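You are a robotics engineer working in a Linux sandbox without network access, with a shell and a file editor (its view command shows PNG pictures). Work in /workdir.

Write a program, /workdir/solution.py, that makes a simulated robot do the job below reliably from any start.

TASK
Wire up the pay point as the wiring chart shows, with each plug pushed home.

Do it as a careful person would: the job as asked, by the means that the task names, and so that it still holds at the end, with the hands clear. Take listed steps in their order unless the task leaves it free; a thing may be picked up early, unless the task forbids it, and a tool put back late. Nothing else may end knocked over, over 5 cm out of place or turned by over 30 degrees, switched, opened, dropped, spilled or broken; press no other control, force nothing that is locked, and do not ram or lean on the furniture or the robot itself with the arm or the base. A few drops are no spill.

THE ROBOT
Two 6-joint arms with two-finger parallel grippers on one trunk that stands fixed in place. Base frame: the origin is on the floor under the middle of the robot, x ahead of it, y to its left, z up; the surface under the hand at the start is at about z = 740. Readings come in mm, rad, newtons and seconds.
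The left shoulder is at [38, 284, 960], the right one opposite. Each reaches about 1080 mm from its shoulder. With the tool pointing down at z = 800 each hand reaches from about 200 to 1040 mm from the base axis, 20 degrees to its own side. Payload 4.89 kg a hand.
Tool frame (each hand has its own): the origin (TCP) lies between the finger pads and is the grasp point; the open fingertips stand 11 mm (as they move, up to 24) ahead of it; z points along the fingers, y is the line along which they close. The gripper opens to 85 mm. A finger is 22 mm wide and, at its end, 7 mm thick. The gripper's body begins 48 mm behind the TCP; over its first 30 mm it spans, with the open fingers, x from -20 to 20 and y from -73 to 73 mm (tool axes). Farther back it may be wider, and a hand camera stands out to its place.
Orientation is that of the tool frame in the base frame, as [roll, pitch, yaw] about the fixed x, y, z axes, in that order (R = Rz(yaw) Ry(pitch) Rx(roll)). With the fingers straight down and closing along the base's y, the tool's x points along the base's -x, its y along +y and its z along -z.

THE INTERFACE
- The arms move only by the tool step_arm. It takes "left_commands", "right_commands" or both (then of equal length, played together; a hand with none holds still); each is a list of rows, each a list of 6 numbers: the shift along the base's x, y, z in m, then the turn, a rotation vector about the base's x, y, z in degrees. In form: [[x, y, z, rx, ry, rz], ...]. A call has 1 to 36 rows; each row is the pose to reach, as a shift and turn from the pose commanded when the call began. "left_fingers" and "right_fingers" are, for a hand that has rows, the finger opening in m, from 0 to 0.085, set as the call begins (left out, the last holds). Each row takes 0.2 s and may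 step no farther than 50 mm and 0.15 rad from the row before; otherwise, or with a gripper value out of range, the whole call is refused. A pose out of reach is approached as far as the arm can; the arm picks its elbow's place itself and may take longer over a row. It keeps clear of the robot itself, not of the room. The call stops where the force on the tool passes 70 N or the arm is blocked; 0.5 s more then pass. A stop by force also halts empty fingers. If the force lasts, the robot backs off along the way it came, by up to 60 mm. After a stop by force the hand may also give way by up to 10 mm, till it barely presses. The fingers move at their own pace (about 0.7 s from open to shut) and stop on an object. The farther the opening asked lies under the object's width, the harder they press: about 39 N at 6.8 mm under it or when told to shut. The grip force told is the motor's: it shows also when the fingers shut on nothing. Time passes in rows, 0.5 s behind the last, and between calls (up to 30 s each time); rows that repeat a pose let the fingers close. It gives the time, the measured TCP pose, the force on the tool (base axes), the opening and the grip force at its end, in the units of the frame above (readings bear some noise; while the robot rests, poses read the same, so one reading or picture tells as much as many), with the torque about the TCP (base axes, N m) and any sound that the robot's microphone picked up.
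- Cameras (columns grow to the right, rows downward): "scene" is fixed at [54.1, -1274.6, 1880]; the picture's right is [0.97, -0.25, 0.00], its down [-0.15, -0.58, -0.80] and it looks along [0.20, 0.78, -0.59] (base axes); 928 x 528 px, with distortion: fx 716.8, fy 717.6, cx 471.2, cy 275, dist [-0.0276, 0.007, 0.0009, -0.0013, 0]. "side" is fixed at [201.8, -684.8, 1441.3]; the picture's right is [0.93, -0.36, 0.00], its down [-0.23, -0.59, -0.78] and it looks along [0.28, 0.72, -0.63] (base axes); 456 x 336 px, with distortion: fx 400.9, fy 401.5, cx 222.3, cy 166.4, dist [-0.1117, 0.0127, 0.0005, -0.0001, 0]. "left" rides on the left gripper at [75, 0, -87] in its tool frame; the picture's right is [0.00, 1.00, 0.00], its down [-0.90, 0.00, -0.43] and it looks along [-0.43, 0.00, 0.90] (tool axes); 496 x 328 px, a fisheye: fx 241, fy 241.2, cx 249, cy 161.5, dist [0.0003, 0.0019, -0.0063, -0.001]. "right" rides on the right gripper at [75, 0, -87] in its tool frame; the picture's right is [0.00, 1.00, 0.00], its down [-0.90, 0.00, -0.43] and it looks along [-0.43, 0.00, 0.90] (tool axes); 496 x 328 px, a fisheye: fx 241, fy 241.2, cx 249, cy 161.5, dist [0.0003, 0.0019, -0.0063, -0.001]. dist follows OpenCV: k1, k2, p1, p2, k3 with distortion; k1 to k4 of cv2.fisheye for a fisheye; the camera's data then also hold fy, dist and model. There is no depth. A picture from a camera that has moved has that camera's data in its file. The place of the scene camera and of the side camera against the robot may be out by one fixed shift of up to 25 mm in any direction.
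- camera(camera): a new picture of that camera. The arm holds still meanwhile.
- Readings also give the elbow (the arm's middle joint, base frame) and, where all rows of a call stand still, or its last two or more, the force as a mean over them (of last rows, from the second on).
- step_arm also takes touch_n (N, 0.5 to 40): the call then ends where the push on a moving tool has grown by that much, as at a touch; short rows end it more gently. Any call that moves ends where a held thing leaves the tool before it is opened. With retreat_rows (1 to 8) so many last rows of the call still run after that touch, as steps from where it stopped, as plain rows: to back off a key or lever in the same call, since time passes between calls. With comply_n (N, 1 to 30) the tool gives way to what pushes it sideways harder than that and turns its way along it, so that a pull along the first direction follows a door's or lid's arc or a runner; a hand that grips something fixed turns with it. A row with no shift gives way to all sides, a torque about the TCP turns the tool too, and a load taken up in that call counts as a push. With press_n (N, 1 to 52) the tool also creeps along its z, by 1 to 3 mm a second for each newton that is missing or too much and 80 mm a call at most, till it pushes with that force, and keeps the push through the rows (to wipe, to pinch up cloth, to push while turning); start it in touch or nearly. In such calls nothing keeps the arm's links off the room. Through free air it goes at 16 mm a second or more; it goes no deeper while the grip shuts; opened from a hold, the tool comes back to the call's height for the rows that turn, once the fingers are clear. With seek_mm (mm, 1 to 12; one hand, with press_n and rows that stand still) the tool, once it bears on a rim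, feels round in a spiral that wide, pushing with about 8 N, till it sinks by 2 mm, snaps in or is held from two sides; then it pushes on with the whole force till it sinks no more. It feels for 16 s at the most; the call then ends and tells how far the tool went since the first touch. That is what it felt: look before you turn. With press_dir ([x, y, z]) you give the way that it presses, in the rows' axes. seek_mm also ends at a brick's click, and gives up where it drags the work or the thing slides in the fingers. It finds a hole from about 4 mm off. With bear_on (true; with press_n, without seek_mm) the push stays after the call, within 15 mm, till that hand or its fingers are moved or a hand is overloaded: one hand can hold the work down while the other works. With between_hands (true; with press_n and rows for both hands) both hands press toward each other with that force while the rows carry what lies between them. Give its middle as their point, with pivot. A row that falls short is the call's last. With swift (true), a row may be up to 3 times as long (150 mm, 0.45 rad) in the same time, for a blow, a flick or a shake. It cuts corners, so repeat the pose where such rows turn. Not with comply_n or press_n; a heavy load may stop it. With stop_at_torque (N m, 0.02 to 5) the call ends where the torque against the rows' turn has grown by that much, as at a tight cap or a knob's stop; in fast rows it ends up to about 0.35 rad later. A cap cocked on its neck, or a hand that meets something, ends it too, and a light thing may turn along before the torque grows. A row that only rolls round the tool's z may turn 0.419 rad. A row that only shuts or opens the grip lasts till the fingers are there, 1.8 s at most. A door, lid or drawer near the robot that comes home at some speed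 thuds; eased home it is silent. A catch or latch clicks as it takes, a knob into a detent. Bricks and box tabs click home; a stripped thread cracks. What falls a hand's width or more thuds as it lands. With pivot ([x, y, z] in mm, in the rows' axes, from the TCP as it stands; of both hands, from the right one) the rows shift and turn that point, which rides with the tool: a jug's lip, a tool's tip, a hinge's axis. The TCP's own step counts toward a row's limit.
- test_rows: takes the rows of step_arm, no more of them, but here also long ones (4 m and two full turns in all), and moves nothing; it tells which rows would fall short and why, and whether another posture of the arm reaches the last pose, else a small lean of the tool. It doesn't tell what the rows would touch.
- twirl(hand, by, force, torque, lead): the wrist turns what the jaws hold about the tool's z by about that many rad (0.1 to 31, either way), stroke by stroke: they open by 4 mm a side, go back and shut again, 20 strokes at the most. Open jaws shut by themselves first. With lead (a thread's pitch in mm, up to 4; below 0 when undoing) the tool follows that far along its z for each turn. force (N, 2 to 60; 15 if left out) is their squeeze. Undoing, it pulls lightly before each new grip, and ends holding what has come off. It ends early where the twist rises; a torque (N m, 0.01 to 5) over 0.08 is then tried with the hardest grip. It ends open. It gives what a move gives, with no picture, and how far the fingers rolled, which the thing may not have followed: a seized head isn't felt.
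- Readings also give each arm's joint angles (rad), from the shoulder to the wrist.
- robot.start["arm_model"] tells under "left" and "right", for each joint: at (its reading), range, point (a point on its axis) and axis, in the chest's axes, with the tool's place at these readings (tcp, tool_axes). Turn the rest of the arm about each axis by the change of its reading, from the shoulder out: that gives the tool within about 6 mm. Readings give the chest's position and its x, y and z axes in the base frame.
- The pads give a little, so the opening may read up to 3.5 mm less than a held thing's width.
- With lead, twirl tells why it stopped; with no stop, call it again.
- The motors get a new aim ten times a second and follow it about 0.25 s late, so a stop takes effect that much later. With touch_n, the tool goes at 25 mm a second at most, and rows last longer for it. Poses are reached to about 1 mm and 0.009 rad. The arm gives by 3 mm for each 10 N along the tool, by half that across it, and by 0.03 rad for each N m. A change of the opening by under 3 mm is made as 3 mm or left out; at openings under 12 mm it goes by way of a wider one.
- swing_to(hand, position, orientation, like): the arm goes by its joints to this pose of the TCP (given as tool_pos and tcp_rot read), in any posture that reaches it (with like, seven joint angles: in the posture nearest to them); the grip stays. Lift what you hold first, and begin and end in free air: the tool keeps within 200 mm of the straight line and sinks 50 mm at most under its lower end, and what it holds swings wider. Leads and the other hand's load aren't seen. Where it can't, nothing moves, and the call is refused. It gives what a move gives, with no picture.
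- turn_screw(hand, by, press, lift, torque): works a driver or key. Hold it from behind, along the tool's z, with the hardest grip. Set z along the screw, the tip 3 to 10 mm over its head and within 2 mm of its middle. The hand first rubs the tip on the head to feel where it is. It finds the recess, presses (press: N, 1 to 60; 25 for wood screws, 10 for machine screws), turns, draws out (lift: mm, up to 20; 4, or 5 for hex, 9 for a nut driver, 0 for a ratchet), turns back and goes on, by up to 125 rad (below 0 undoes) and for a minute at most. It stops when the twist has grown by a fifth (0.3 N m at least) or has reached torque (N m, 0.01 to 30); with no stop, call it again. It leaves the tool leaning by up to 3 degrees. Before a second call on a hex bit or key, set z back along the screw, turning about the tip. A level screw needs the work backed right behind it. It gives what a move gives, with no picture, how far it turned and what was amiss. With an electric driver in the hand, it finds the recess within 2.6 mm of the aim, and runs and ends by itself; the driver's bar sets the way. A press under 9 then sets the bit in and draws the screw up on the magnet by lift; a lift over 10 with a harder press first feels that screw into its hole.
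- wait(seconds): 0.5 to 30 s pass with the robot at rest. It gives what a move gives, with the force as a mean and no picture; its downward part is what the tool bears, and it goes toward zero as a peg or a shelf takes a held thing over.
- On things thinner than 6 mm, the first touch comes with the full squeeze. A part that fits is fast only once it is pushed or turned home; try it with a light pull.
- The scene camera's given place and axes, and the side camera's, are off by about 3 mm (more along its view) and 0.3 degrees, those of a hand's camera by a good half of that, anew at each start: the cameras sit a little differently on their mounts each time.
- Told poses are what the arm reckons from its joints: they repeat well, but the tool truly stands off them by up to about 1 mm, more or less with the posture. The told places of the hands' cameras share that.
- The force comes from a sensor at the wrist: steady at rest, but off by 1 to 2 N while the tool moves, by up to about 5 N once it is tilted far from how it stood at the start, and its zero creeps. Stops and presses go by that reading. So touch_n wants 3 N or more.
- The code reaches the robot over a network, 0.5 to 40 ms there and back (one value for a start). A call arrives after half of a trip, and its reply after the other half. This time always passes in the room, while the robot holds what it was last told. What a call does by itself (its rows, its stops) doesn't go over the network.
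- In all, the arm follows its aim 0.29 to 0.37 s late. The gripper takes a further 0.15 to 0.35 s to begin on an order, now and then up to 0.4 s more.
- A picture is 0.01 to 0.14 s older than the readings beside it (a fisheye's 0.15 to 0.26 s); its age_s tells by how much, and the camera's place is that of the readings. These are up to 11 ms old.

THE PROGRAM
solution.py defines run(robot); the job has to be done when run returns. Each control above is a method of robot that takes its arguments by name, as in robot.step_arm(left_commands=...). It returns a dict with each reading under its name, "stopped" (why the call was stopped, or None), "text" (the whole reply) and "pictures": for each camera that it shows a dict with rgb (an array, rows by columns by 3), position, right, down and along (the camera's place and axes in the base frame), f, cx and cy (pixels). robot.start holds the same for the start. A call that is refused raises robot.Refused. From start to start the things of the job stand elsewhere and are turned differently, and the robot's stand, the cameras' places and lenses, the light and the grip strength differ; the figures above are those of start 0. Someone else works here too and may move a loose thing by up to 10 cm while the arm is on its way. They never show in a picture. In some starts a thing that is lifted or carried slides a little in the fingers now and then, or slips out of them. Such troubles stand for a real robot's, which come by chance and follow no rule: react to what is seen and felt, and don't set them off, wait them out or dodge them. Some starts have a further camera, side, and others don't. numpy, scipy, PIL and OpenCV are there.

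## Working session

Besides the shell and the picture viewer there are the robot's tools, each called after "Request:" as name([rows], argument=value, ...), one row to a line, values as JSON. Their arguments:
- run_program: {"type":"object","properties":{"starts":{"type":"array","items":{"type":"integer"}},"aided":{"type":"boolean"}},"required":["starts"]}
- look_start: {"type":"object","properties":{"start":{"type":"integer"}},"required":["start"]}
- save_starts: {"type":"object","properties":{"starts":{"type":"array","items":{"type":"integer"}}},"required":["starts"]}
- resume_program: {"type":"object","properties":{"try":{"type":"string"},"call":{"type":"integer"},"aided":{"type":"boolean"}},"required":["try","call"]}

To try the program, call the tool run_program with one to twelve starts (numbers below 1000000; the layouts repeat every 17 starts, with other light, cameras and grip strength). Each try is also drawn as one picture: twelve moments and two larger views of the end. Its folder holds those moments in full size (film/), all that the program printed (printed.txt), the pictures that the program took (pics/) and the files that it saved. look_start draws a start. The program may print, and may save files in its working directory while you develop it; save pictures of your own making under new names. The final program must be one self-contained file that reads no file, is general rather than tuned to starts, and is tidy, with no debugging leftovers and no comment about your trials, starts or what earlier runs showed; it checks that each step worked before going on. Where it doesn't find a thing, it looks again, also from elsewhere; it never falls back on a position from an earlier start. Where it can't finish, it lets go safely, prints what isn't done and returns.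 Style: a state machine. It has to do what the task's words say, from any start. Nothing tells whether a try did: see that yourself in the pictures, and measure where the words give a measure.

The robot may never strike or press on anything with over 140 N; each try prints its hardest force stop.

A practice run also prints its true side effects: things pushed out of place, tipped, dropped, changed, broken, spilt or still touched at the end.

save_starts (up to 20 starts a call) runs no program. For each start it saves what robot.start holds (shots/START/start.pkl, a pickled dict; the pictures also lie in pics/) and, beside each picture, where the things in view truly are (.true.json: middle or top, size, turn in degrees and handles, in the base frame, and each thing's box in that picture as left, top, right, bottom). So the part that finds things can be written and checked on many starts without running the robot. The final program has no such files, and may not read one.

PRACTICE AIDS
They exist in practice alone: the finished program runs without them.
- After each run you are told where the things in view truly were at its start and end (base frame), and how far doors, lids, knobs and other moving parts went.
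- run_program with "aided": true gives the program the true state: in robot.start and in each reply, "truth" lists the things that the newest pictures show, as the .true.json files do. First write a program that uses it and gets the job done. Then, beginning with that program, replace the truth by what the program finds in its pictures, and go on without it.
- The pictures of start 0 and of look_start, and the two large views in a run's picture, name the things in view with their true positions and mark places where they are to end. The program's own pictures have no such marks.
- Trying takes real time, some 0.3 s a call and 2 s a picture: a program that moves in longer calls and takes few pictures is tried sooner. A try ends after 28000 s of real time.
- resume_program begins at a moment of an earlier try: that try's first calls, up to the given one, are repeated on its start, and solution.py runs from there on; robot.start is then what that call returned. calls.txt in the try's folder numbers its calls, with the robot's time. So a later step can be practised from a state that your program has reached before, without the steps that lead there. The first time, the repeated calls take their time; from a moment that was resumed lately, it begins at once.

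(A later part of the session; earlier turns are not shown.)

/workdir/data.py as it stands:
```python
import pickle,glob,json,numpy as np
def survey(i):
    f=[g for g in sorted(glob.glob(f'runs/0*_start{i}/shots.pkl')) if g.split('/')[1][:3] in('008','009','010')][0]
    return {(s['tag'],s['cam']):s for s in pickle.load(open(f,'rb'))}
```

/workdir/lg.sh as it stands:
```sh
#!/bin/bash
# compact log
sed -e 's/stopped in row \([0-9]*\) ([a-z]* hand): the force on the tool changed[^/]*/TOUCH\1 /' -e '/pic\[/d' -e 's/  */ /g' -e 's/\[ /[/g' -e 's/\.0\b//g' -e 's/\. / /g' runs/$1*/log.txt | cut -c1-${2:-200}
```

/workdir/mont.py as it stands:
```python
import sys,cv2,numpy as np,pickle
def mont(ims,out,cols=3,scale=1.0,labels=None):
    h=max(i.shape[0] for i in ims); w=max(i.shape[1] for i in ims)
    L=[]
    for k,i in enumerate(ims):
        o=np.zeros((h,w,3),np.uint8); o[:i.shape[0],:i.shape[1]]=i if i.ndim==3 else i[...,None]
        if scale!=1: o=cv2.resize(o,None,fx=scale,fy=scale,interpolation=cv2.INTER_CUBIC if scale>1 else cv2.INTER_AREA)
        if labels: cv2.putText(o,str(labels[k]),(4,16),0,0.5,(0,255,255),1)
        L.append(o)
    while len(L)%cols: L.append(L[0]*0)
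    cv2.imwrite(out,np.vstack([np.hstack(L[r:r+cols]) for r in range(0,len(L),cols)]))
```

```bash
cd /workdir && cat src/p5*.py src/p6*.py src/dev.py
```

```text
# ---------------------------------------------------------------- room for the hand

GRIP_TILT = 12.0
GRIP_DEPTH = 16.0


def hand_outline(opening):
    """Points on the outside of the gripper and its camera, in the tool's axes from the fingertips."""
    half = opening / 2
    sections = ((0, 11, half + 7), (6, 11, half + 13), (30, 11, half + 13), (45, 14, half + 30),
                (70, 18.5, half * 0.6 + 46), (95, 18.5, 64 + half / 5), (120, 30, 60), (200, 45, 45))
    backs, thick, wide = np.array(sections).T
    points = [[x * np.interp(back, backs, thick), y * np.interp(back, backs, wide), -back]
              for back in np.r_[0:100:6, 120, 160, 200] for x in (-1, 0, 1) for y in (-1, 1)]
    points += itertools.product((-57, 60, 95), (-24, 24), (-104, -144))
    return np.array(points, float)


class Station:
    """The pay point: where it stands, which lead goes where, and the room that it leaves a hand."""

    def __init__(self, front, sockets, depth):
        self.front, self.sockets, self.depth = front, sockets, depth
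        self.middle = np.mean([socket.place for socket in sockets if socket.on_hub], 0)

    def empty(self, colour=None):
        return [socket for socket in self.sockets
                if not socket.filled and colour in (None, socket.colour)]

    def seated_plug(self, socket):
        return Plug(socket.colour, socket.shape,
                    socket.place - self.front.inward * socket.shape.length / 2, self.front.heading)

    def room(self, pose, opening):
        """The least gap between the hand and the devices, their plank and the plugs in them."""
        points = pose.tip + hand_outline(opening) @ pose.axes.T
        distance, height = self.front.distance(points), points[:, 2] - TABLE
        over_hub = np.abs((points - self.middle) @ self.front.left) < 110
        gaps = [np.maximum(distance, height - np.where(over_hub, HUB_HEIGHT, DEVICE_HEIGHT)),
                np.maximum(distance + 34, height - SIGN_HEIGHT), np.maximum(distance - 6, height - 12)]
        for socket in self.sockets:
            if socket.filled:
                local = np.abs((points - socket.place) @ frame(self.front.heading))
                gaps.append((local - [48, 9, 8]).max(1))
        return np.min(gaps)

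    def way_is_clear(self, poses, opening):
        return all(self.room(pose, opening) > 2 for pose in steps_through(poses, 12))


@dataclass
class Grip:
    """A way to take a plug off the table; a ready one also serves to plug it in."""
    pose: Pose
    opening: float
    cost: float
    ready: bool


def grips_for(plug, station, views):
    """The grips for which the fingers find bare table and the hand has room, best first."""
    shape, axes = plug.shape, frame(plug.heading)
    point = np.r_[plug.along(shape.length / 2 - GRIP_DEPTH)[:2], TABLE]
    along, aside = np.arange(-12, 12.1), np.arange(-30, 30.1)
    beside = clutter(views, grid(point + axes @ [along[0], aside[0], CORD_RADIUS], axes[:, 1],
                                 axes[:, 0], len(aside), len(along)), plug) > 0.5
    grips = []
    for spare, tight in ((16, 0.0), (11, 0.3), (7, 0.8)):
        opening = shape.width + spare
        in_the_way = beside[:, np.abs(aside) < opening / 2 + 8].sum()
        if in_the_way > 12:
            continue
        for (flip, tilt), roll in itertools.product(
                ((0, GRIP_TILT), (0, 0), (180, 0), (180, GRIP_TILT)), (0, 6, -6, 12, -12, 18, -18, 24, -24)):
            lift = 11 * np.sin(np.radians(tilt)) + (opening / 2 + 7) * abs(np.sin(np.radians(roll)))
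            pose = Pose(point + lift * Z, wrap(plug.heading + flip), tilt, roll)
            if station.room(pose, opening) > 3 and station.room(pose.shifted(30 * Z), opening) > 3:
                ready = flip == 0 and tilt == GRIP_TILT and abs(roll) <= 12
                cost = tight + abs(roll) / 6 + in_the_way / 12 + 2 * (not ready) + tilt / 30 * (not ready)
                grips.append(Grip(pose, opening, cost, ready))
    return sorted(grips, key=lambda grip: grip.cost)


# ---------------------------------------------------------------- the job

HOVER, CARRY, LOOK, TRAVEL = 45.0, 70.0, 85.0, 175.0


class Job:
    """A state machine: each state does one step, checks it and returns the next state."""

    def __init__(self, robot):
        self.rig = Rig(robot)
        self.station = None
        self.overview = []
        self.hand = self.plug = self.socket = self.grip = self.held = None
        self.setbacks = 0
        self.put_off = []

    def run(self):
        state = self.survey
        while state:
            try:
                state = state()
            except Trouble as trouble:
                print("Setback:", trouble)
                self.setbacks += 1
                state = self.recover if self.station and self.setbacks < 12 else self.give_up

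    # ------------------------------------------------------------ getting about

    def spread(self, left, right, **options):
        routes = {}
        for hand, pose in zip(self.rig.hands, (left, right)):
            now = hand.pose
            low = now.tip[2] < min(pose.tip[2], TABLE + TRAVEL)
            routes[hand] = [now.at_height(min(pose.tip[2] - TABLE, TRAVEL))] * bool(low) + [pose]
        if not self.rig.move(routes, {hand: FULLY_OPEN for hand in routes}, **options):
            raise Trouble("a hand met something on its way")

    def look_both(self, x, ys, height, tilt):
        self.spread(*(Pose(np.array([x, y, TABLE + height]), 0, tilt) for y in ys))
        return [hand.view() for hand in self.rig.hands]

    def parked(self, hand):
        return Pose(np.array([370, hand.side * 390, TABLE + 340.0]))

    def route_to(self, hand, pose, opening):
        now = hand.pose
        if min(now.tip[2], pose.tip[2]) >= TABLE + CARRY and self.station.way_is_clear([now, pose], opening):
            return [pose]
        for height in (LOOK, TRAVEL):
            route = [now.at_height(max(height, now.tip[2] - TABLE)), pose.at_height(height), pose]
            if self.station.way_is_clear(route[:2], opening):
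                break
        return route

    # ------------------------------------------------------------ states

    def survey(self):
        for x in (345, 420, 300):
            tops = self.look_both(x, (170, -170), 280, 0)
            front = find_front(tops)
            if front:
                break
        else:
            raise Trouble("the pay point was not found")
        face = front.point[0]
        self.spread(*(Pose(np.array([face - 20, y, TABLE + 275]), 0, 58) for y in (130, -130)))
        charts = []
        for hand in self.rig.hands:
            picture = hand.picture()
            hand.lens = locate_lens(picture)
            charts.append(hand.view(picture))
        fronts = []
        for back, height in ((76, 125), (95, 140), (60, 150)):
            for ys in ((270, -60), (165, -165), (60, -270)):
                fronts += self.look_both(max(face - back, 424), ys, height, 33)
            found = find_sockets(fronts[-6:], front) or find_sockets(fronts, front)
            if found:
                break
        else:
            raise Trouble("the sockets were not all found")
        front, sockets = found
        hub, devices = split_off_hub(sockets)
        for ys in ((230, -70), (70, -230), (150, -150), None):
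            wiring = read_chart(charts, fronts, front, hub, devices)
            if wiring:
                break
            if ys is None:
                raise Trouble("the chart could not be read")
            charts += self.look_both(face + 20, ys, 320, 48)
        for number, (socket, (colour, device)) in enumerate(zip(hub, wiring), 1):
            socket.colour = device.colour = colour
            socket.on_hub = True
            socket.name, device.name = f"hub socket {number}", f"the device for hub socket {number}"
        self.station = Station(front, sockets, table_depth([TableView(top, front) for top in tops], front))
        return self.find

    def loose_plugs(self, views):
        station, plugs = self.station, []
        middle = station.middle - station.front.inward * (station.depth + 20) / 2
        for colour in COLOURS:
            empty = station.empty(colour)
            if not empty:
                continue
            spotted = [plug for view in views
                       for plug in spot_plugs(view, colour, empty[0].shape, middle, station.depth + 20, 1240)
                       if not self.is_seated(plug, view)]
            kept = []
            for plug in sorted(spotted, key=lambda plug: -plug.score):
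                if len(kept) < len(empty) and not any(other.takes_up(plug.centre) for other in kept):
                    kept.append(plug)
            plugs += kept
        return plugs

    def is_seated(self, plug, view):
        sight = unit(plug.centre - view.origin)
        return any(np.linalg.norm(np.cross(sight, self.station.seated_plug(socket).along(-8) - view.origin)) < 22
                   for socket in self.station.sockets if socket.filled and socket.colour == plug.colour)

    def find(self):
        station = self.station
        if not station.empty():
            return self.finish
        middle = station.middle[1] / 2
        views = self.look_both(station.front.point[0] - 165, (middle + 170, middle - 170), 280, 0)
        self.overview = [TableView(view, station.front) for view in views]
        self.loose = self.loose_plugs(self.overview)
        choices = [plug for plug in self.loose
                   if not any(colour == plug.colour and np.linalg.norm(place - plug.centre) < 12
                              for colour, place in self.put_off)]
        if not choices:
            raise Trouble("no plug can be taken")
        self.plug = min(choices, key=lambda plug: station.front.distance(plug.centre)
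                        - 150 * (len(station.empty(plug.colour)) == 1) - 200 * plug.score)
        self.socket = self.socket_for(self.plug)
        return self.examine

    def socket_for(self, plug):
        """Of a lead's two plugs, the one on the left as they lie goes to the socket on the left."""
        empty = self.station.empty(plug.colour)
        mates = [other for other in self.loose if other.colour == plug.colour and other is not plug]
        if len(empty) == 2 and mates:
            return empty[int((mates[0].centre - plug.centre) @ bearing(plug.heading + 90) > 0)]
        return min(empty, key=lambda socket: np.linalg.norm(socket.place - plug.centre))

    def hands_for(self, plug):
        lean = plug.centre[1] + self.socket.place[1]
        return sorted(self.rig.hands, key=lambda hand: -hand.side * lean)

    def examine(self):
        station, plug = self.station, self.plug
        front = station.front
        ahead = min(25, front.distance(plug.centre) - 40)
        spots = [Pose(np.r_[plug.centre[:2], TABLE + LOOK] + ahead * front.inward + aside * front.left,
                      front.heading) for aside in (42, -42)]
        for hand in self.hands_for(plug):
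            other = next(each for each in self.rig.hands if each is not hand)
            other.go(*self.route_to(other, self.parked(other), FULLY_OPEN))
            poses = spots[::hand.side]
            route = self.route_to(hand, poses[0], FULLY_OPEN)
            if not hand.reaches(route + poses[1:]):
                continue
            self.hand = hand
            hand.go(*route, opening=FULLY_OPEN)
            views = [TableView(hand.view(), front)]
            hand.go(poses[1])
            views.append(TableView(hand.view(), front))
            spotted = [found for view in views
                       for found in spot_plugs(view, plug.colour, plug.shape, plug.centre, 60, 60)]
            if not spotted:
                self.put_off.append((plug.colour, plug.centre))
                return self.find
            best = max(spotted, key=lambda found: found.score - np.linalg.norm(found.centre - plug.centre) / 50)
            self.plug = fit_plug(views, fit_plug(views, best))
            self.close_views = views
            grips = grips_for(self.plug, station, views)
            if not grips:
                break
            tried = set()
            for grip in grips:
                kind = (grip.pose.heading, grip.pose.tilt)
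                if kind in tried:
                    continue
                tried.add(kind)
                for heading in sorted({grip.pose.heading, grip.pose.heading - 360 * np.sign(grip.pose.heading)}, key=abs):
                    self.grip = replace(grip, pose=replace(grip.pose, heading=heading))
                    route = self.route_to(hand, self.grip.pose.shifted(HOVER * Z), grip.opening) + [self.grip.pose]
                    if grip.ready:
                        route += self.carry_route(self.grip.pose, self.before_socket(Pose(np.zeros(3), 0, GRIP_TILT), -GRIP_DEPTH * -X))
                    if abs(heading) < 205 and hand.reaches(route):
                        return self.grasp
        self.put_off.append((plug.colour, plug.centre))
        return self.find

    def before_socket(self, upright, reach, gap=22.0):
        front = self.station.front
        tip = self.socket.place - front.inward * (self.socket.shape.nose + gap) - frame(front.heading) @ reach
        return Pose(tip, front.heading, upright.tilt)

    def carry_route(self, start, end):
        front = self.station.front
        for lane in (90, 130, 170, 210):
            lifted = start.at_height(CARRY)
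            out = replace(lifted, roll=0).shifted(-front.inward * max(lane - front.distance(start.tip), 0))
            over = end.at_height(CARRY).shifted(-front.inward * max(lane - front.distance(end.tip), 0))
            if self.station.way_is_clear([lifted, out, over], 17):
                break
        return [lifted, out, over, end]

    def grasp(self):
        hand, grip, plug = self.hand, self.grip, self.plug
        hand.go(*self.route_to(hand, grip.pose.shifted(HOVER * Z), FULLY_OPEN), opening=grip.opening, step=30)
        seen = fit_plug([TableView(hand.view(), self.station.front)], plug)
        if seen.score < 0.5 or np.linalg.norm(seen.centre - plug.centre) > 5:
            raise Trouble(f"the {plug.colour} plug is no longer where it was seen")
        if not hand.move(grip.pose.shifted(7 * Z), step=5, settle=2, touch_n=5):
            raise Trouble(f"a finger met something above the {plug.colour} plug")
        hand.move(grip.pose.shifted(-6 * Z), step=2, settle=0, touch_n=4)
        floor = hand.pose.tip[2]
        if floor - grip.pose.tip[2] > 2.5:
            raise Trouble(f"a finger met something beside the {plug.colour} plug")
        hand.move(replace(grip.pose, tip=np.r_[grip.pose.tip[:2], floor + 2]))
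        hand.grip(0)
        pose = hand.pose
        reach = (plug.along(plug.shape.length / 2) - pose.tip) @ frame(pose.heading, plug.pitch) * [1, 0, 1]
        self.held = (reach, pose.tilt - plug.pitch)
        if abs(hand.opening - plug.shape.width) > 2:
            raise Trouble(f"the fingers shut to {hand.opening:.0f} mm on the {plug.colour} plug")
        return self.carry if grip.ready else self.lay_down

    def carry(self):
        hand = self.hand
        reach, tilt = self.held
        end = self.before_socket(Pose(np.zeros(3), 0, tilt), reach)
        hand.go(*self.carry_route(hand.pose, end), step=20, touch_n=10)
        if abs(hand.opening - self.plug.shape.width) > 2:
            raise Trouble(f"the {self.plug.colour} plug slipped from the fingers")
        return self.insert

    def insert(self):
        hand, socket, front = self.hand, self.socket, self.station.front
        reach, tilt = self.held
        start = self.before_socket(Pose(np.zeros(3), 0, tilt), reach)
        seen = spot_sockets(hand.view(), front, socket.place, 8, 8, (socket.shape,))
        if seen:
            off = (seen[0][1] - socket.place) @ frame(front.heading)
            start = start.shifted(front.left * off[1])
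        mouth = start.shifted(22 * front.inward)
        self.rig.sounds.clear()
        hand.move(mouth.shifted(-8 * front.inward), step=5, touch_n=5)
        for attempt in range(3):
            hand.move(mouth.shifted(8 * front.inward), step=2, settle=0, touch_n=4)
            if attempt:
                pivot = mouth.tip + frame(front.heading) @ reach + front.inward * socket.shape.nose - mouth.tcp
                self.rig.step(**{hand.name + "_commands": [[0.0] * 6] * 5}, press_n=9, seek_mm=4,
                              press_dir=front.inward.tolist(), pivot=pivot.tolist())
            now = hand.pose
            hand.move(replace(mouth, tip=now.tip + (socket.shape.nose + 16) * front.inward), step=2, settle=0, touch_n=40)
            if "snap" in self.rig.sounds:
                socket.filled = True
                return self.release
            hand.move(hand.pose.shifted(-12 * front.inward), step=4)
            hand.move(mouth.shifted(-8 * front.inward), step=4)
        raise Trouble(f"the {socket.colour} plug did not go into {socket.name}")

    def release(self):
        hand = self.hand
        hand.grip(self.plug.shape.width + 10)
        self.held = None
        self.put_off.clear()
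        pose = hand.pose
        hand.go(pose.shifted(-50 * pose.axes[:, 2]), step=12, settle=0)
        return self.find

    def lay_down(self):
        hand, front = self.hand, self.station.front
        pose = hand.pose
        target = Pose(pose.tip - front.inward * max(125 - front.distance(pose.tip), 0), pose.heading, pose.tilt)
        hand.move(pose.at_height(40), target.at_height(40), step=10, touch_n=10)
        hand.move(target.at_height(0), step=4, touch_n=4, settle=0)
        hand.grip(self.plug.shape.width + 12)
        self.held = None
        hand.go(hand.pose.at_height(LOOK), step=15, settle=0)
        return self.find

    def recover(self):
        hand = self.hand
        if self.held and hand.opening > 5:
            return self.lay_down
        self.held = None
        hand.move(hand.pose.at_height(max(LOOK, hand.pose.tip[2] - TABLE)), step=15, settle=0)
        return self.find

    def finish(self):
        self.spread(*(self.parked(hand) for hand in self.rig.hands))
        print("All leads are plugged in as the chart shows.")

    def give_up(self):
        print("Not done:", [socket.name for socket in self.station.empty()] if self.station else "all")


def run(robot):
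    Job(robot).run()


# ======== development wrapper
import pickle as _pk, time as _t, builtins as _b, traceback as _tb
_log=open('log.txt','w'); _shots=[]; _T0=_t.time()
np.set_printoptions(suppress=True,linewidth=200,precision=1)
def L(*a): _b.print(*a,file=_log,flush=True)
def print(*a): L('PRINT',*a); _b.print(*a)
class _Spy:
    def __init__(s,r): s.r=r; s.start=r.start; s.Refused=r.Refused; s.last=r.start; s.n=0; s.state=''; s.job=None; s.truth=[]
    def camera(s,camera):
        o=s.r.camera(camera=camera); s.n+=1; p=dict(o['pictures'][camera]); j=s.job
        p.update(cam=camera,tag=s.state,n=s.n,truth=o.get('truth'),read={k:v for k,v in s.last.items() if k not in('pictures','text','truth')},lens=[h.lens for h in j.rig.hands if h.name==camera][0],
                 colour=j.plug and j.plug.colour, plug=j.plug and (j.plug.centre,j.plug.heading,j.plug.pitch,j.plug.roll), front=j.station and (j.station.front.point,j.station.front.heading,j.station.depth),
                 socks=j.station and [(k.place,k.colour,k.filled,k.on_hub) for k in j.station.sockets], held=j.held if isinstance(j.held,tuple) else None)
        _shots.append(p); s.truth=o.get('truth') or []; L('   #%d pic[%d]'%(s.n,len(_shots)-1),camera); return o
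    def test_rows(s,**k):
        o=s.r.test_rows(**k); s.n+=1
        if 'fall short' in o['text']: L('   test:',o['text'][:200].replace('\n',' / '))
        return o
    def step_arm(s,**k):
        t=_t.time(); o=s.r.step_arm(**k); s.n+=1; s.last=o; j=s.job
        hs=[h for h in('left','right') if h+'_commands' in k]; h=hs[0]
        txt=' / '.join(l[:70] for l in o['text'].split('\n') if l and not l.startswith(('t:','left_','right_','chest','left joints','right joints')))
        R=Rotation.from_euler('xyz',o[h+'_tcp_rot']).as_matrix(); tip=np.array(o[h+'_tool_pos'])+FINGERTIP*R[:,2]; e=Rotation.from_matrix(R*[-1,1,-1]).as_euler('ZXY',degrees=True)[[0,2,1]]*[1,-1,1]
        tr=[]
        if j.plug and o.get('truth') and len(hs)==1:
            tr=[(t['centre'],t['yaw'],t['tilt']) for t in o['truth'] if t['name']==j.plug.colour+' plug' and np.linalg.norm(t['centre']-tip)<30]
        L('   #%d t%.0f r%.1f'%(s.n,o['t'],_t.time()-t),'both' if len(hs)>1 else h[0],len(k[h+'_commands']),tip,e,'F',np.array(o[h+'_force']).round(),'w',o[h+'_gripper_width'],*tr,txt)
        return o
def _err(p,truth):
    T=[t for t in truth if t['name']==p.colour+' plug']
    if not T: return ''
    mid=p.along((p.shape.nose-BOOT)/2); t=min(T,key=lambda t:np.linalg.norm(t['centre']-mid))
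    return 'err',(mid-t['centre'])@frame(p.heading),round((p.heading-t['yaw'])%180-90,1),'tilt',t['tilt'],'z',t['centre'][2]
_fit=fit_plug
def fit_plug(views,plug):
    p=_fit(views,plug); L('   fit',len(views),p.colour,p.centre,np.array([p.heading,p.pitch,p.roll]),'%.2f'%p.score,*_err(p,_spy.truth)); return p
_gf=grips_for
def grips_for(*a,**k):
    g=_gf(*a,**k); L('   grips',len(g),[(x.opening,x.pose.angles.round().tolist(),round(float(x.cost),1),bool(x.ready)) for x in g[:2]]); return g
def run(robot):
    global _spy
    _spy=_Spy(robot); job=Job(_spy); _spy.job=job
    def wrapst(name):
        f=getattr(job,name)
        def g():
            _spy.state=name; L('==',name,'t%.0f real%.0f'%(_spy.last['t'],_t.time()-_T0),job.plug.colour if job.plug and name not in('find','finish') else '',job.socket.name if name in('carry',) else '')
            o=f()
            if name=='find': L('   loose',[(p.colour[0],p.centre[:2].round().tolist(),p.heading,round(p.score,2)) for p in getattr(job,'loose',[])])
            if name=='survey' and job.station: L('   station',job.station.front,job.station.depth,[h.lens for h in job.rig.hands])
            return o
        setattr(job,name,g)
    import inspect
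    for n,f in vars(Job).items():
        if inspect.isfunction(f) and f.__code__.co_argcount==1 and n not in('run',): wrapst(n)
    try: job.run()
    except Exception: L(_tb.format_exc()); _b.print(_tb.format_exc()[-600:])
    finally:
        _pk.dump(_shots,open('shots.pkl','wb')); L('END t',_spy.last['t'],'real',_t.time()-_T0)
```

```bash
cd /workdir && ls runs && cat dv.py && ./lg.sh 012 170 | head -150
```

```text
002_start0
003_start0
004_start0
005_start0
006_start0
007_start0
008_start0
008_start1
008_start2
009_start10
009_start11
009_start12
009_start13
009_start14
009_start3
009_start4
009_start5
009_start6
009_start7
009_start8
009_start9
010_start15
010_start16
011_start2
012_start2
import glob
for f in sorted(glob.glob('/workdir/src/p[0-9].py')): exec(compile(open(f).read(),f,'exec'))
from data import survey
from mont import mont
np.set_printoptions(suppress=True,linewidth=200,precision=2)
def mk(s,lens):
    r=s['read']; c=s['cam']; R=Rotation.from_euler('xyz',r[c+'_tcp_rot']).as_matrix()
    return View(s,np.array(r[c+'_tool_pos'])+R@lens,LENS_AXES@R.T)
def views(i):
    S=survey(i); L={c:locate_lens(S['chart',c]) for c in('left','right')}
    return {k:mk(s,L[k[1]]) for k,s in S.items()}
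FACE=[500,550,500,500,550,500,500,500,500,550,600,550,500,500,500,550,600]
SHAPE=dict(blue=FLAT,white=FLAT,red=ROUND,yellow=ROUND)
def errs(p,truth):
    T=[t for t in truth if t['name']==p.colour+' plug']
    if not T: return np.full(5,99.)
    mid=p.along((p.shape.nose-BOOT)/2); t=min(T,key=lambda t:np.linalg.norm(t['centre']-mid))
    d=(mid-t['centre'])@frame(p.heading); return np.r_[d,(p.heading-t['yaw'])%180-90,wrap(p.heading-t['yaw']-90)]
def setup(i):
    V=views(i); f=find_front([V['top','left'],V['top','right']]); FV=[v for k,v in V.items() if k[0].startswith('front')]
    f,S=find_sockets(FV,f)
    V={k:TableView(v,f) for k,v in V.items() if k[0]!='chart'}
    return V,f,S
def showamt(v):
    a=v.amounts; im=np.stack([a['blue']+a['white'],a['yellow']+a['white'],a['red']+a['yellow']+a['white']],-1); im[~v.usable]=.2
    return (np.clip(im,0,1)*255).astype('u1')
import pickle
def shots(run):
    return pickle.load(open(glob.glob(f'/workdir/runs/{run}*/shots.pkl')[0],'rb'))
def tv(s): return TableView(mk(s,s['lens']),Front(s['front'][0],s['front'][1]))
def trueplug(s,colour,near,heading):
    T=[t for t in s['truth'] if t['name']==colour+' plug']; t=min(T,key=lambda t:np.linalg.norm(np.array(t['centre'])-near))
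    h=t['yaw']+90; h=h if abs(wrap(h-heading))<90 else h+180; p=Plug(colour,SHAPE[colour],np.array(t['centre'],float),wrap(h),t['tilt']-90.)
    return replace(p,centre=p.along((BOOT-p.shape.nose)/2))
def crop(v,P,r=40,k=4,im=None,plugs=()):
    u=v.project(P).round().astype(int); im=v.rgb[...,::-1] if im is None else im
    im=np.pad(im,((r,r),(r,r),(0,0)))[u[1]:u[1]+2*r,u[0]:u[0]+2*r]; im=cv2.resize(im,None,fx=k,fy=k,interpolation=cv2.INTER_CUBIC)
    for p,c in zip(plugs,((0,255,0),(255,0,255))):
        for part in (p.body(),p.boot()): cv2.polylines(im,[cv2.convexHull(((v.project(part)-u+r+.5)*k).astype('i4'))],True,c,1)
    return im
== survey t0 real0 
 #1 t3 r2 both 11 [344.9 169.9 1020.5] [0.1 -0 0.1] F [-0 0 -0.] w 85.1 
 #4 t6 r1.8 both 10 [484 129.6 1014.6] [-0.1 57.7 0 ] F [-2 2 -0.] w 85.1 
 #7 t8 r1.4 both 7 [428.1 269.9 865.3] [-0.1 33.3 -0 ] F [-1 1 -0.] w 85.1 
 #10 t9 r1.1 both 5 [428.3 164.6 864.5] [0.2 33 -0.1] F [-1 2 -0.] w 85.1 
 #13 t11 r1.2 both 6 [428 60.8 864.6] [-0.2 33 0.1] F [-0 2 0.] w 85.1 
 station Front(point=array([500.4, 0.3, 781.5]), heading=np.float64(0.0378157516293933)) 308 [array([76.3, 1.7, -88.7]), array([74.2, -0.5, -83.9])]
== find t11 real15 
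 #16 t14 r2.1 both 9 [334.1 170.1 1021 ] [0.2 0.1 -0.1] F [0 -0 -0.] w 85.1 
 loose [('b', [394, 16], 80, 1.31), ('b', [346, 23], 80, 1.27), ('r', [268, -146], 100, 1.29), ('r', [314, -139], 100, 1.28), ('y', [242, 50], -90, 1.28), ('y', [290, 52]
== examine t14 real19 blue 
 #19 t17 r1.7 l 8 [370.6 390.2 1079.3] [-0.3 0.1 0.1] F [0 -0 -0.] w 85.1 
 #21 t19 r1.7 r 9 [418.9 -25.7 824.5] [-0.1 0.2 0 ] F [1 -0 0.] w 85.1 
 #23 t21 r1.1 r 4 [418.6 58 825 ] [0.3 -0.2 0.3] F [0 -0 -0.] w 85.1 
 fit 2 blue [392.8 14.3 746 ] [82.1 -0.5 -8.8] 0.91 err [-0.1 -0.6 0 ] 0.1 tilt 90 z 746
 fit 2 blue [392.8 14.3 746 ] [82.1 -0.6 -8.8] 0.89 err [-0.1 -0.6 0 ] 0.1 tilt 90 z 746
 grips 108 [(33, [82, 12, 0], 0, True), (28, [82, 12, 0], 0.3, True)]
== grasp t21 real25 blue 
 #26 t26 r3 r 17 [393.1 12.7 787.2] [82 12.3 -0 ] F [0 -0 0.] w 32.8 
 fit 1 blue [392.8 13.5 746 ] [81.6 -0.6 -3.1] 0.88 err [-0.9 -0.8 0 ] -0.4 tilt 90 z 746
 #28 t28 r1.9 r 10 [392 12.6 749.6] [82 11.8 0.2] F [1 -0 1.] w 32.8 ([392, 13, 746], -8, 90) 
 #29 t30 r1.3 r 7 [392.8 12.3 740.7] [81.9 11.8 0.1] F [0 -1 1.] w 32.8 ([392, 13, 746], -8, 90) TOUCH7 
 #30 t32 r0.9 r 3 [392.4 13.1 742.9] [82.3 12 -0.4] F [1 0 1.] w 32.8 ([392, 13, 746], -8, 90) 
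 #31 t33 r1.6 r 2 [392.5 13 742.8] [82.3 12 -0.4] F [0 0 0.] w 16.8 ([392, 13, 746], -8, 90) 
== carry t33 real35 blue the device for hub socket 1
 #32 t47 r32.6 r 21 [455.6 -185 778.4] [0.1 12.5 0.2] F [-0 -1 0.] w 17.3 ([456, -185, 782], -90, 91) 
== insert t47 real68 blue 
 #34 t48 r2.8 r 5 [470.1 -184.5 778.6] [0.1 12.9 -0.1] F [0 -0 -0.] w 17.3 ([470, -184, 782], -90, 91) 
 #35 t50 r3.6 r 8 [477.7 -185 778.7] [0.2 12.7 -0.1] F [1 1 0.] w 17.3 ([478, -185, 782], -90, 91) TOUCH6 
 #36 t53 r4.8 r 12 [484.7 -184.8 778.2] [-0.1 10.4 -0.1] F [1 0 0.] w 16.8 ([483, -185, 782], -90, 90) heard: snap / TOUCH12 
== release t53 real80 blue 
 #37 t55 r1.8 r 2 [484.4 -184.9 778 ] [-0.1 10.4 -0.1] F [0 0 -0.] w 26.9 ([483, -185, 782], -90, 90) 
 #38 t56 r1.1 r 5 [475.2 -184.7 827.7] [-0.1 10.4 -0.1] F [0 -0 -0.] w 26.9 
== find t56 real83 
 #39 t59 r1.7 both 10 [335.1 170.2 1019.7] [0.2 -0.1 -0.3] F [-0 0 0.] w 85.1 
 loose [('b', [350, -52], 80, 1.3), ('r', [266, -145], 100, 1.31), ('r', [314, -139], 100, 1.28), ('y', [242, 50], -90, 1.29), ('y', [289, 52], -90, 1.24), ('w', [395, 11
== examine t59 real86 blue 
 #42 t62 r1.5 r 8 [370.3 -389.8 1079.6] [0.1 0.2 -0.1] F [0 -0 -0.] w 85.1 
 #44 t64 r1.5 l 9 [375.5 -9.6 824.9] [-0.2 0.3 0.3] F [-0 0 -0.] w 85.1 
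 #46 t66 r1 l 5 [375.2 -93.6 825.3] [-0.2 -0.4 0 ] F [-0 1 -0.] w 85.1 
 fit 2 blue [351.4 -52.3 744.7] [82.7 -1.4 -10.6] 0.91 err [0.2 -0.1 -1.2] -0.3 tilt 90 z 746
 fit 2 blue [351.4 -52.3 744.8] [82.8 -1.2 -10.7] 0.89 err [0.2 -0.1 -1.2] -0.2 tilt 90 z 746
 grips 108 [(33, [83, 12, 0], 0, True), (28, [83, 12, 0], 0.3, True)]
== grasp t66 real92 blue 
 #49 t71 r2.8 l 17 [351.7 -53.7 787.5] [83.1 12.4 0 ] F [-0 1 0.] w 33.6 
 fit 1 blue [351.8 -52.2 744.8] [82.3 -1.3 -3.5] 0.86 err [0.4 -0.6 -1.2] -0.7 tilt 90 z 746
 #51 t74 r1.7 l 10 [351.5 -53.9 749.2] [82.7 11.9 -0.2] F [-0 1 0.] w 33.6 ([351, -54, 746], -7, 90) 
 #52 t75 r1.4 l 7 [351.1 -53.7 740.7] [82.8 11.9 -0.1] F [-0 1 1.] w 33.6 ([351, -54, 746], -7, 90) TOUCH7 
 #53 t77 r0.9 l 3 [351 -53.6 742.5] [82.8 11.9 -0.1] F [-0 1 -0.] w 33.6 ([351, -54, 746], -7, 90) 
 #54 t78 r1.6 l 2 [351 -53.6 742.5] [82.7 11.9 -0.2] F [-0 1 -0.] w 16.8 ([351, -54, 746], -7, 90) 
== carry t78 real101 blue hub socket 1
 #55 t90 r28.8 l 22 [455.4 66.6 779.2] [-0.1 13 0.1] F [-1 0 -0.] w 17.3 ([456, 66, 783], -90, 91) 
== insert t90 real130 blue 
 #57 t92 r2.7 l 5 [469.7 67.1 779.1] [-0.1 13 0.1] F [-1 0 -0.] w 17.3 ([470, 66, 782], -90, 91) 
 #58 t93 r3.1 l 8 [477 66.7 778.3] [-0 12.8 0.2] F [0 1 -0.] w 17.3 ([477, 66, 782], -90, 91) TOUCH6 
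 #59 t96 r5.1 l 12 [484.8 67 778.4] [0.1 11.3 0.1] F [1 0 -0.] w 16.8 ([483, 66, 782], -90, 90) heard: snap / TOUCH12 
== release t96 real142 blue 
 #60 t98 r1.7 l 2 [484.8 67 778.5] [0.1 11.3 0.1] F [-1 0 0.] w 26.9 ([483, 66, 782], -90, 90) 
 #61 t100 r1 l 5 [474.7 66.7 826.6] [0.1 11.3 0.1] F [0 1 -1.] w 26.9 
== find t100 real145 
 #62 t102 r1.6 both 10 [334.7 170.8 1020.9] [-0 0.1 0.2] F [0 -0 -1.] w 85.1 
 loose [('r', [314, -139], 100, 1.25), ('r', [269, -145], 100, 1.08), ('y', [242, 49], -90, 1.28), ('y', [289, 50], -90, 1.24), ('w', [395, 112], -100, 1.23), ('w', [349,
== examine t102 real148 white 
 #65 t104 r1.4 r 8 [369.8 -388.8 1080.6] [0.1 -0.2 0.2] F [1 -0 0.] w 85.1 
 #67 t107 r1.3 l 8 [421 153.8 824.8] [-0 -0.1 -0.3] F [-0 0 -0.] w 85.1 
 #69 t108 r1.1 l 5 [420.2 69 824.6] [-0 0.1 0.2] F [-0 1 -1.] w 85.1 
 fit 2 white [396.7 112.3 745.7] [-97.9 5.5 14.2] 0.80 err [0.1 1 -0.4] 0.1 tilt 90 z 746
 fit 2 white [396.7 112.3 745.7] [-97.9 5.5 14.2] 0.79 err [0.1 1 -0.4] 0.1 tilt 90 z 746
 grips 90 [(33, [-98, 12, 0], 0, True), (28, [-98, 12, 0], 0.3, True)]
== grasp t108 real154 white 
 #72 t114 r3.1 l 19 [396.6 114.8 787.9] [-97.6 11.9 -0.1] F [0 -1 0.] w 33.3 
 fit 1 white [395.8 113.1 745.6] [-98.1 -6.6 2.9] 0.73 err [-0.6 -0 -0.2] -0.1 tilt 90 z 746
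 #74 t117 r1.7 l 10 [397.3 113 749.2] [-98.1 11.9 -0.1] F [0 -1 0.] w 33.3 ([396, 114, 746], 172, 90) 
 #75 t118 r1.7 l 7 [396.9 113.5 740.6] [-98.1 11.9 -0.1] F [1 -0 1.] w 33.6 ([396, 114, 746], 172, 90) TOUCH7 
 #76 t120 r0.8 l 3 [397.7 114.4 742.6] [-97.6 12 0.4] F [0 -1 0.] w 33.3 ([396, 114, 746], 172, 90) 
 #77 t121 r1.7 l 2 [397.7 114.4 742.6] [-97.6 12 0.4] F [0 -1 -0.] w 17.3 ([398, 114, 746], 173, 90) 
== carry t121 real164 white the device for hub socket 2
 #78 t130 r18.1 l 24 [453.7 180.5 778.9] [0.1 6.6 -0 ] F [-0 0 0.] w 16.8 ([454, 180, 781], -90, 89) 
== insert t130 real182 white 
 #80 t132 r2.5 l 5 [468.9 181.4 778.6] [0.1 6.6 -0 ] F [-1 0 -0.] w 16.8 ([469, 180, 781], -90, 89) 
 #81 t134 r2.8 l 8 [475.9 180.6 779.4] [0.1 6.8 -0 ] F [0 1 3.] w 16.8 ([476, 180, 782], -90, 90) TOUCH6 
 #82 t136 r4.9 l 12 [484.1 180.8 778.7] [-0 3.9 -0.1] F [-38 -1 9.] w 16.8 ([483, 180, 782], -90, 90) heard: snap
== release t136 real193 white 
 #83 t139 r2.1 l 2 [484.1 180.8 778.7] [-0 3.9 -0.1] F [-0 0 -0.] w 26.9 ([483, 180, 782], -90, 90) 
 #84 t140 r1.4 l 5 [495.1 180.9 828.3] [-0 6.2 -0.2] F [-0 0 -1.] w 26.9 
PRINT Setback: the left hand did not get where it was sent
== recover t140 real196 white 
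 #85 t141 r0.5 l 1 [495 180.8 828.6] [-0 6.3 -0.1] F [-0 0 -1.] w 26.9 
== find t141 real197 
 #86 t144 r1.6 both 10 [334.8 170.7 1019.9] [0 -0.2 -0.1] F [0 0 0.] w 85.1 
 loose [('r', [314, -139], 100, 1.28), ('r', [269, -143], 100, 1.06), ('y', [242, 50], -90, 1.28), ('y', [289, 52], -90, 1.25), ('w', [349, 121], -100, 1.13)]
== examine t144 real200 white 
 #89 t146 r1.5 r 8 [370.4 -390.2 1079.9] [0.1 -0.1 0.1] F [-0 0 -0.] w 85.1 
 #91 t148 r1.3 l 7 [373.9 163 825 ] [-0 0.1 -0 ] F [0 -0 1.] w 85.1 
 #93 t150 r1.1 l 5 [373.4 78.4 824.7] [-0 0.1 0.1] F [0 0 -0.] w 85.1 
 fit 2 white [349.3 119.4 745.2] [-97.1 2.3 14.1] 0.78 err [0 0.5 -0.9] 0.9 tilt 90 z 746
 fit 2 white [349.3 119.4 745.2] [-97.1 2.3 14.1] 0.77 err [0 0.5 -0.9] 0.9 tilt 90 z 746
 grips 108 [(33, [-97, 12, 0], 0, True), (28, [-97, 12, 0], 0.3, True)]
== grasp t150 real206 white 
 #96 t156 r3.2 l 19 [349.9 121.2 788.3] [-96.8 11.7 0.1] F [-0 -1 0.] w 33.3 
 fit 1 white [348.2 119.5 745.1] [-98.6 -7.6 3.6] 0.72 err [0.1 -0.5 -0.7] -0.6 tilt 90 z 746
 #98 t158 r1.8 l 10 [349.6 120.7 748.9] [-97.4 12.1 -0.2] F [0 -1 0.] w 33.3 ([349, 121, 746], 172, 90) 
 #99 t160 r1.1 l 7 [350.1 120.7 740.8] [-96.8 12.1 -0.2] F [0 -1 0.] w 33.3 ([349, 121, 746], 172, 90) TOUCH7 
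 #100 t161 r0.8 l 3 [349.5 121.2 742.7] [-97.3 12.3 0.3] F [0 -1 -0.] w 33.3 ([349, 121, 746], 172, 90) 
 #101 t163 r1.4 l 2 [349.5 121.2 742.6] [-97.3 12.3 0.3] F [0 -1 -0.] w 16.8 ([349, 121, 746], 173, 90) 
== carry t163 real215 white hub socket 2
 #102 t174 r28.4 l 23 [455.2 22.9 779.1] [0.2 9.9 -0.2] F [-1 0 0.] w 17.3 ([454, 22, 782], -90, 88) 
== insert t174 real243 white 
 #104 t175 r4.3 l 5 [468.6 22.3 779.2] [0.2 9.9 -0.2] F [-1 0 -0.] w 17.3 ([468, 21, 782], -90, 88) 
 #105 t177 r5.1 l 9 [476.3 23 779.6] [-0.2 9.9 0.3] F [-1 0 1.] w 17.3 ([476, 22, 783], -91, 88) TOUCH6 
 #106 t180 r7.4 l 12 [485.8 23.1 778.1] [-0.2 8 0.2] F [-37 1 7.] w 17.3 ([483, 22, 782], -90, 90) heard: snap
== release t180 real261 white 
 #107 t182 r2.4 l 2 [485.8 23.1 778.2] [-0.2 8 0.2] F [-1 1 0.] w 26.9 ([483, 22, 782], -90, 90) 
 #108 t184 r1.2 l 5 [492.1 22.6 828.4] [0.1 9.7 0 ] F [-0 1 0.] w 26.9 
PRINT Setback: the left hand did not get where it was sent
== recover t184 real265 white 
 #109 t185 r1 l 1 [492 22.5 828.2] [0.1 9.7 0 ] F [-1 0 0.] w 26.9 
== find t185 real266 
 #110 t188 r2 both 11 [335.3 170.7 1020.3] [-0.2 0.3 0.1] F [0 -0 -0.] w 85.1 
 loose [('r', [314, -137], 100, 1.31), ('r', [269, -143], 100, 1.07), ('y', [242, 49], -90, 1.24), ('y', [290, 53], -90, 1.08)]
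== examine t188 real269 red 
 #113 t190 r1.5 l 8 [370.5 389.7 1079.9] [0.3 -0 -0.1] F [-0 -0 -0.] w 85.1 
 #115 t192 r1.3 r 7 [339.1 -179.5 824.9] [0.1 -0.1 0.1] F [0 -0 0.] w 85.1 
 #117 t194 r1.2 r 5 [339.8 -95.5 825.2] [-0 0.3 -0.2] F [0 -1 -0.] w 85.1 
 fit 2 red [315.1 -139.8 748.7] [95.9 -7 3 ] 0.87 err [-0.8 -0 1.7] -2.1 tilt 90 z 747
 fit 2 red [315 -140 749.3] [95.9 -6.8 3.1] 0.84 err [-1 0.1 2.3] -2.1 tilt 90 z 747
 grips 108 [(30, [96, 12, 0], 0, True), (25, [96, 12, 0], 0.3, True)]
== grasp t194 real275 red 
 #120 t199 r4 r 18 [315.1 -141.2 788.1] [96 12 -0.2] F [1 -0 -0.] w 29.6 
 fit 1 red [316 -140.9 749.3] [98 -3.2 3.5] 0.89 err [-2 -0.7 2.3] 0 tilt 90 z 747
 #122 t202 r2 r 10 [314.8 -140.7 748.7] [95.9 11.9 0.5] F [0 0 0.] w 29.6 ([315, -139, 747], 8, 90) 
 #123 t204 r1.4 r 7 [314.9 -140.6 741.2] [96 12 -0.2] F [0 0 1.] w 29.6 ([315, -139, 747], 8, 90) TOUCH6 
 #124 t205 r0.9 r 3 [314.9 -140.7 743.1] [96 12 -0.2] F [1 -0 0.] w 29.6 ([315, -139, 747], 8, 90) 
 #125 t207 r3.2 r 2 [314.9 -140.7 743.1] [96 12 -0.2] F [1 -0 -0.] w 13.6 ([315, -139, 747], 6, 90) 
== carry t207 real287 red hub socket 3
 #126 t219 r41.7 r 23 [453.7 -22.2 775.2] [0 18.8 0.4] F [-0 -0 -1.] w 13.6 ([454, -22, 779], -90, 97) 
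== insert t219 real329 red 
 #128 t220 r3 r 5 [467.7 -22.4 775.3] [0 18.6 0.1] F [-0 1 -0.] w 13.6 ([468, -22, 779], -90, 97) 
 #129 t222 r4.2 r 8 [477.2 -21.7 775.2] [0.1 19 -0.3] F [2 0 -1.] w 13.6 ([478, -22, 779], -90, 98) TOUCH7 
 #130 t226 r6.6 r 14 [489.8 -22 772.3] [0.1 17.1 -0.2] F [-32 -0 -1.] w 13.6 ([481, -22, 777], -89, 103) 
 #131 t228 r1.9 r 5 [489.8 -22 772.2] [-0 17.9 -0 ] F [-1 1 -9.] w 13.6 ([481, -22, 777], -89, 103) 
 #132 t230 r4.3 r 8 [467.9 -22 778.5] [-0 19.5 0.2] F [0 -0 -0.] w 13.6 ([459, -22, 783], -90, 103) 
 #133 t232 r5.7 r 9 [482.9 -22.1 775.4] [-0 18.8 0.2] F [-0 0 -1.] w 13.6 ([474, -22, 780], -90, 103) 
 #134 t240 r14.2 r 5 [487.7 -22.3 772 ] [0.6 18.3 -0.1] F [-0 -0 -0.] w 13.6 ([479, -22, 777], -89, 102) the right tool went since the first touch: [2.7, 0.1, -2.7] / sto
 #135 t243 r5.5 r 13 [490 -22.2 771.5] [0.2 16.6 -0.5] F [-3 3 0.] w 13.6 ([480, -22, 777], -89, 103) TOUCH10 
 #136 t245 r3.2 r 5 [479 -22.2 771.4] [0.3 16.9 -0.5] F [0 0 -0.] w 13.6 ([469, -22, 777], -89, 103) 
 #137 t246 r4.1 r 6 [467.5 -22.5 775.4] [-0.2 18.7 0.1] F [0 0 -1.] w 13.6 ([457, -22, 780], -90, 105) 
 #138 t249 r5.2 r 8 [482.8 -22 774.7] [0.3 19.1 -0.2] F [-0 -0 -1.] w 13.6 ([473, -22, 779], -89, 105) 
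 #139 t259 r15.8 r 5 [488.8 -22.2 771.1] [0.9 18.4 -0.1] F [0 0 -0.] w 13.6 ([479, -22, 776], -89, 105) the right tool went since the first touch: [2.7, -0.8, -2.7] / sto
 #140 t261 r4.5 r 13 [489.7 -22.2 771.2] [0.5 16.8 -0.1] F [-3 2 0.] w 13.6 ([479, -22, 776], -89, 104) TOUCH10 
```

```bash
cd /workdir && ls runs/012* runs/012*/film; cat data.py; ls shots shots/0 start0/pics
```

```text
runs/012_start2:
calls.txt
film
film.png
log.txt
pics
printed.txt
shots.pkl
solution.py

runs/012_start2/film:
00_0s.png
01_17s.png
02_53s.png
03_71s.png
04_96s.png
05_130s.png
06_156s.png
07_205s.png
08_245s.png
09_289s.png
10_360s.png
11_418s.png
import pickle,glob,json,numpy as np
def survey(i):
    f=[g for g in sorted(glob.glob(f'runs/0*_start{i}/shots.pkl')) if g.split('/')[1][:3] in('008','009','010')][0]
    return {(s['tag'],s['cam']):s for s in pickle.load(open(f,'rb'))}
shots:
0
1
10
11
12
13
14
15
16
2
3
4
5
6
7
8
9

shots/0:
pics
start.pkl

start0/pics:
000_left.json
000_left.png
000_right.json
000_right.png
000_scene.json
000_scene.png
000_side.json
000_side.png
```

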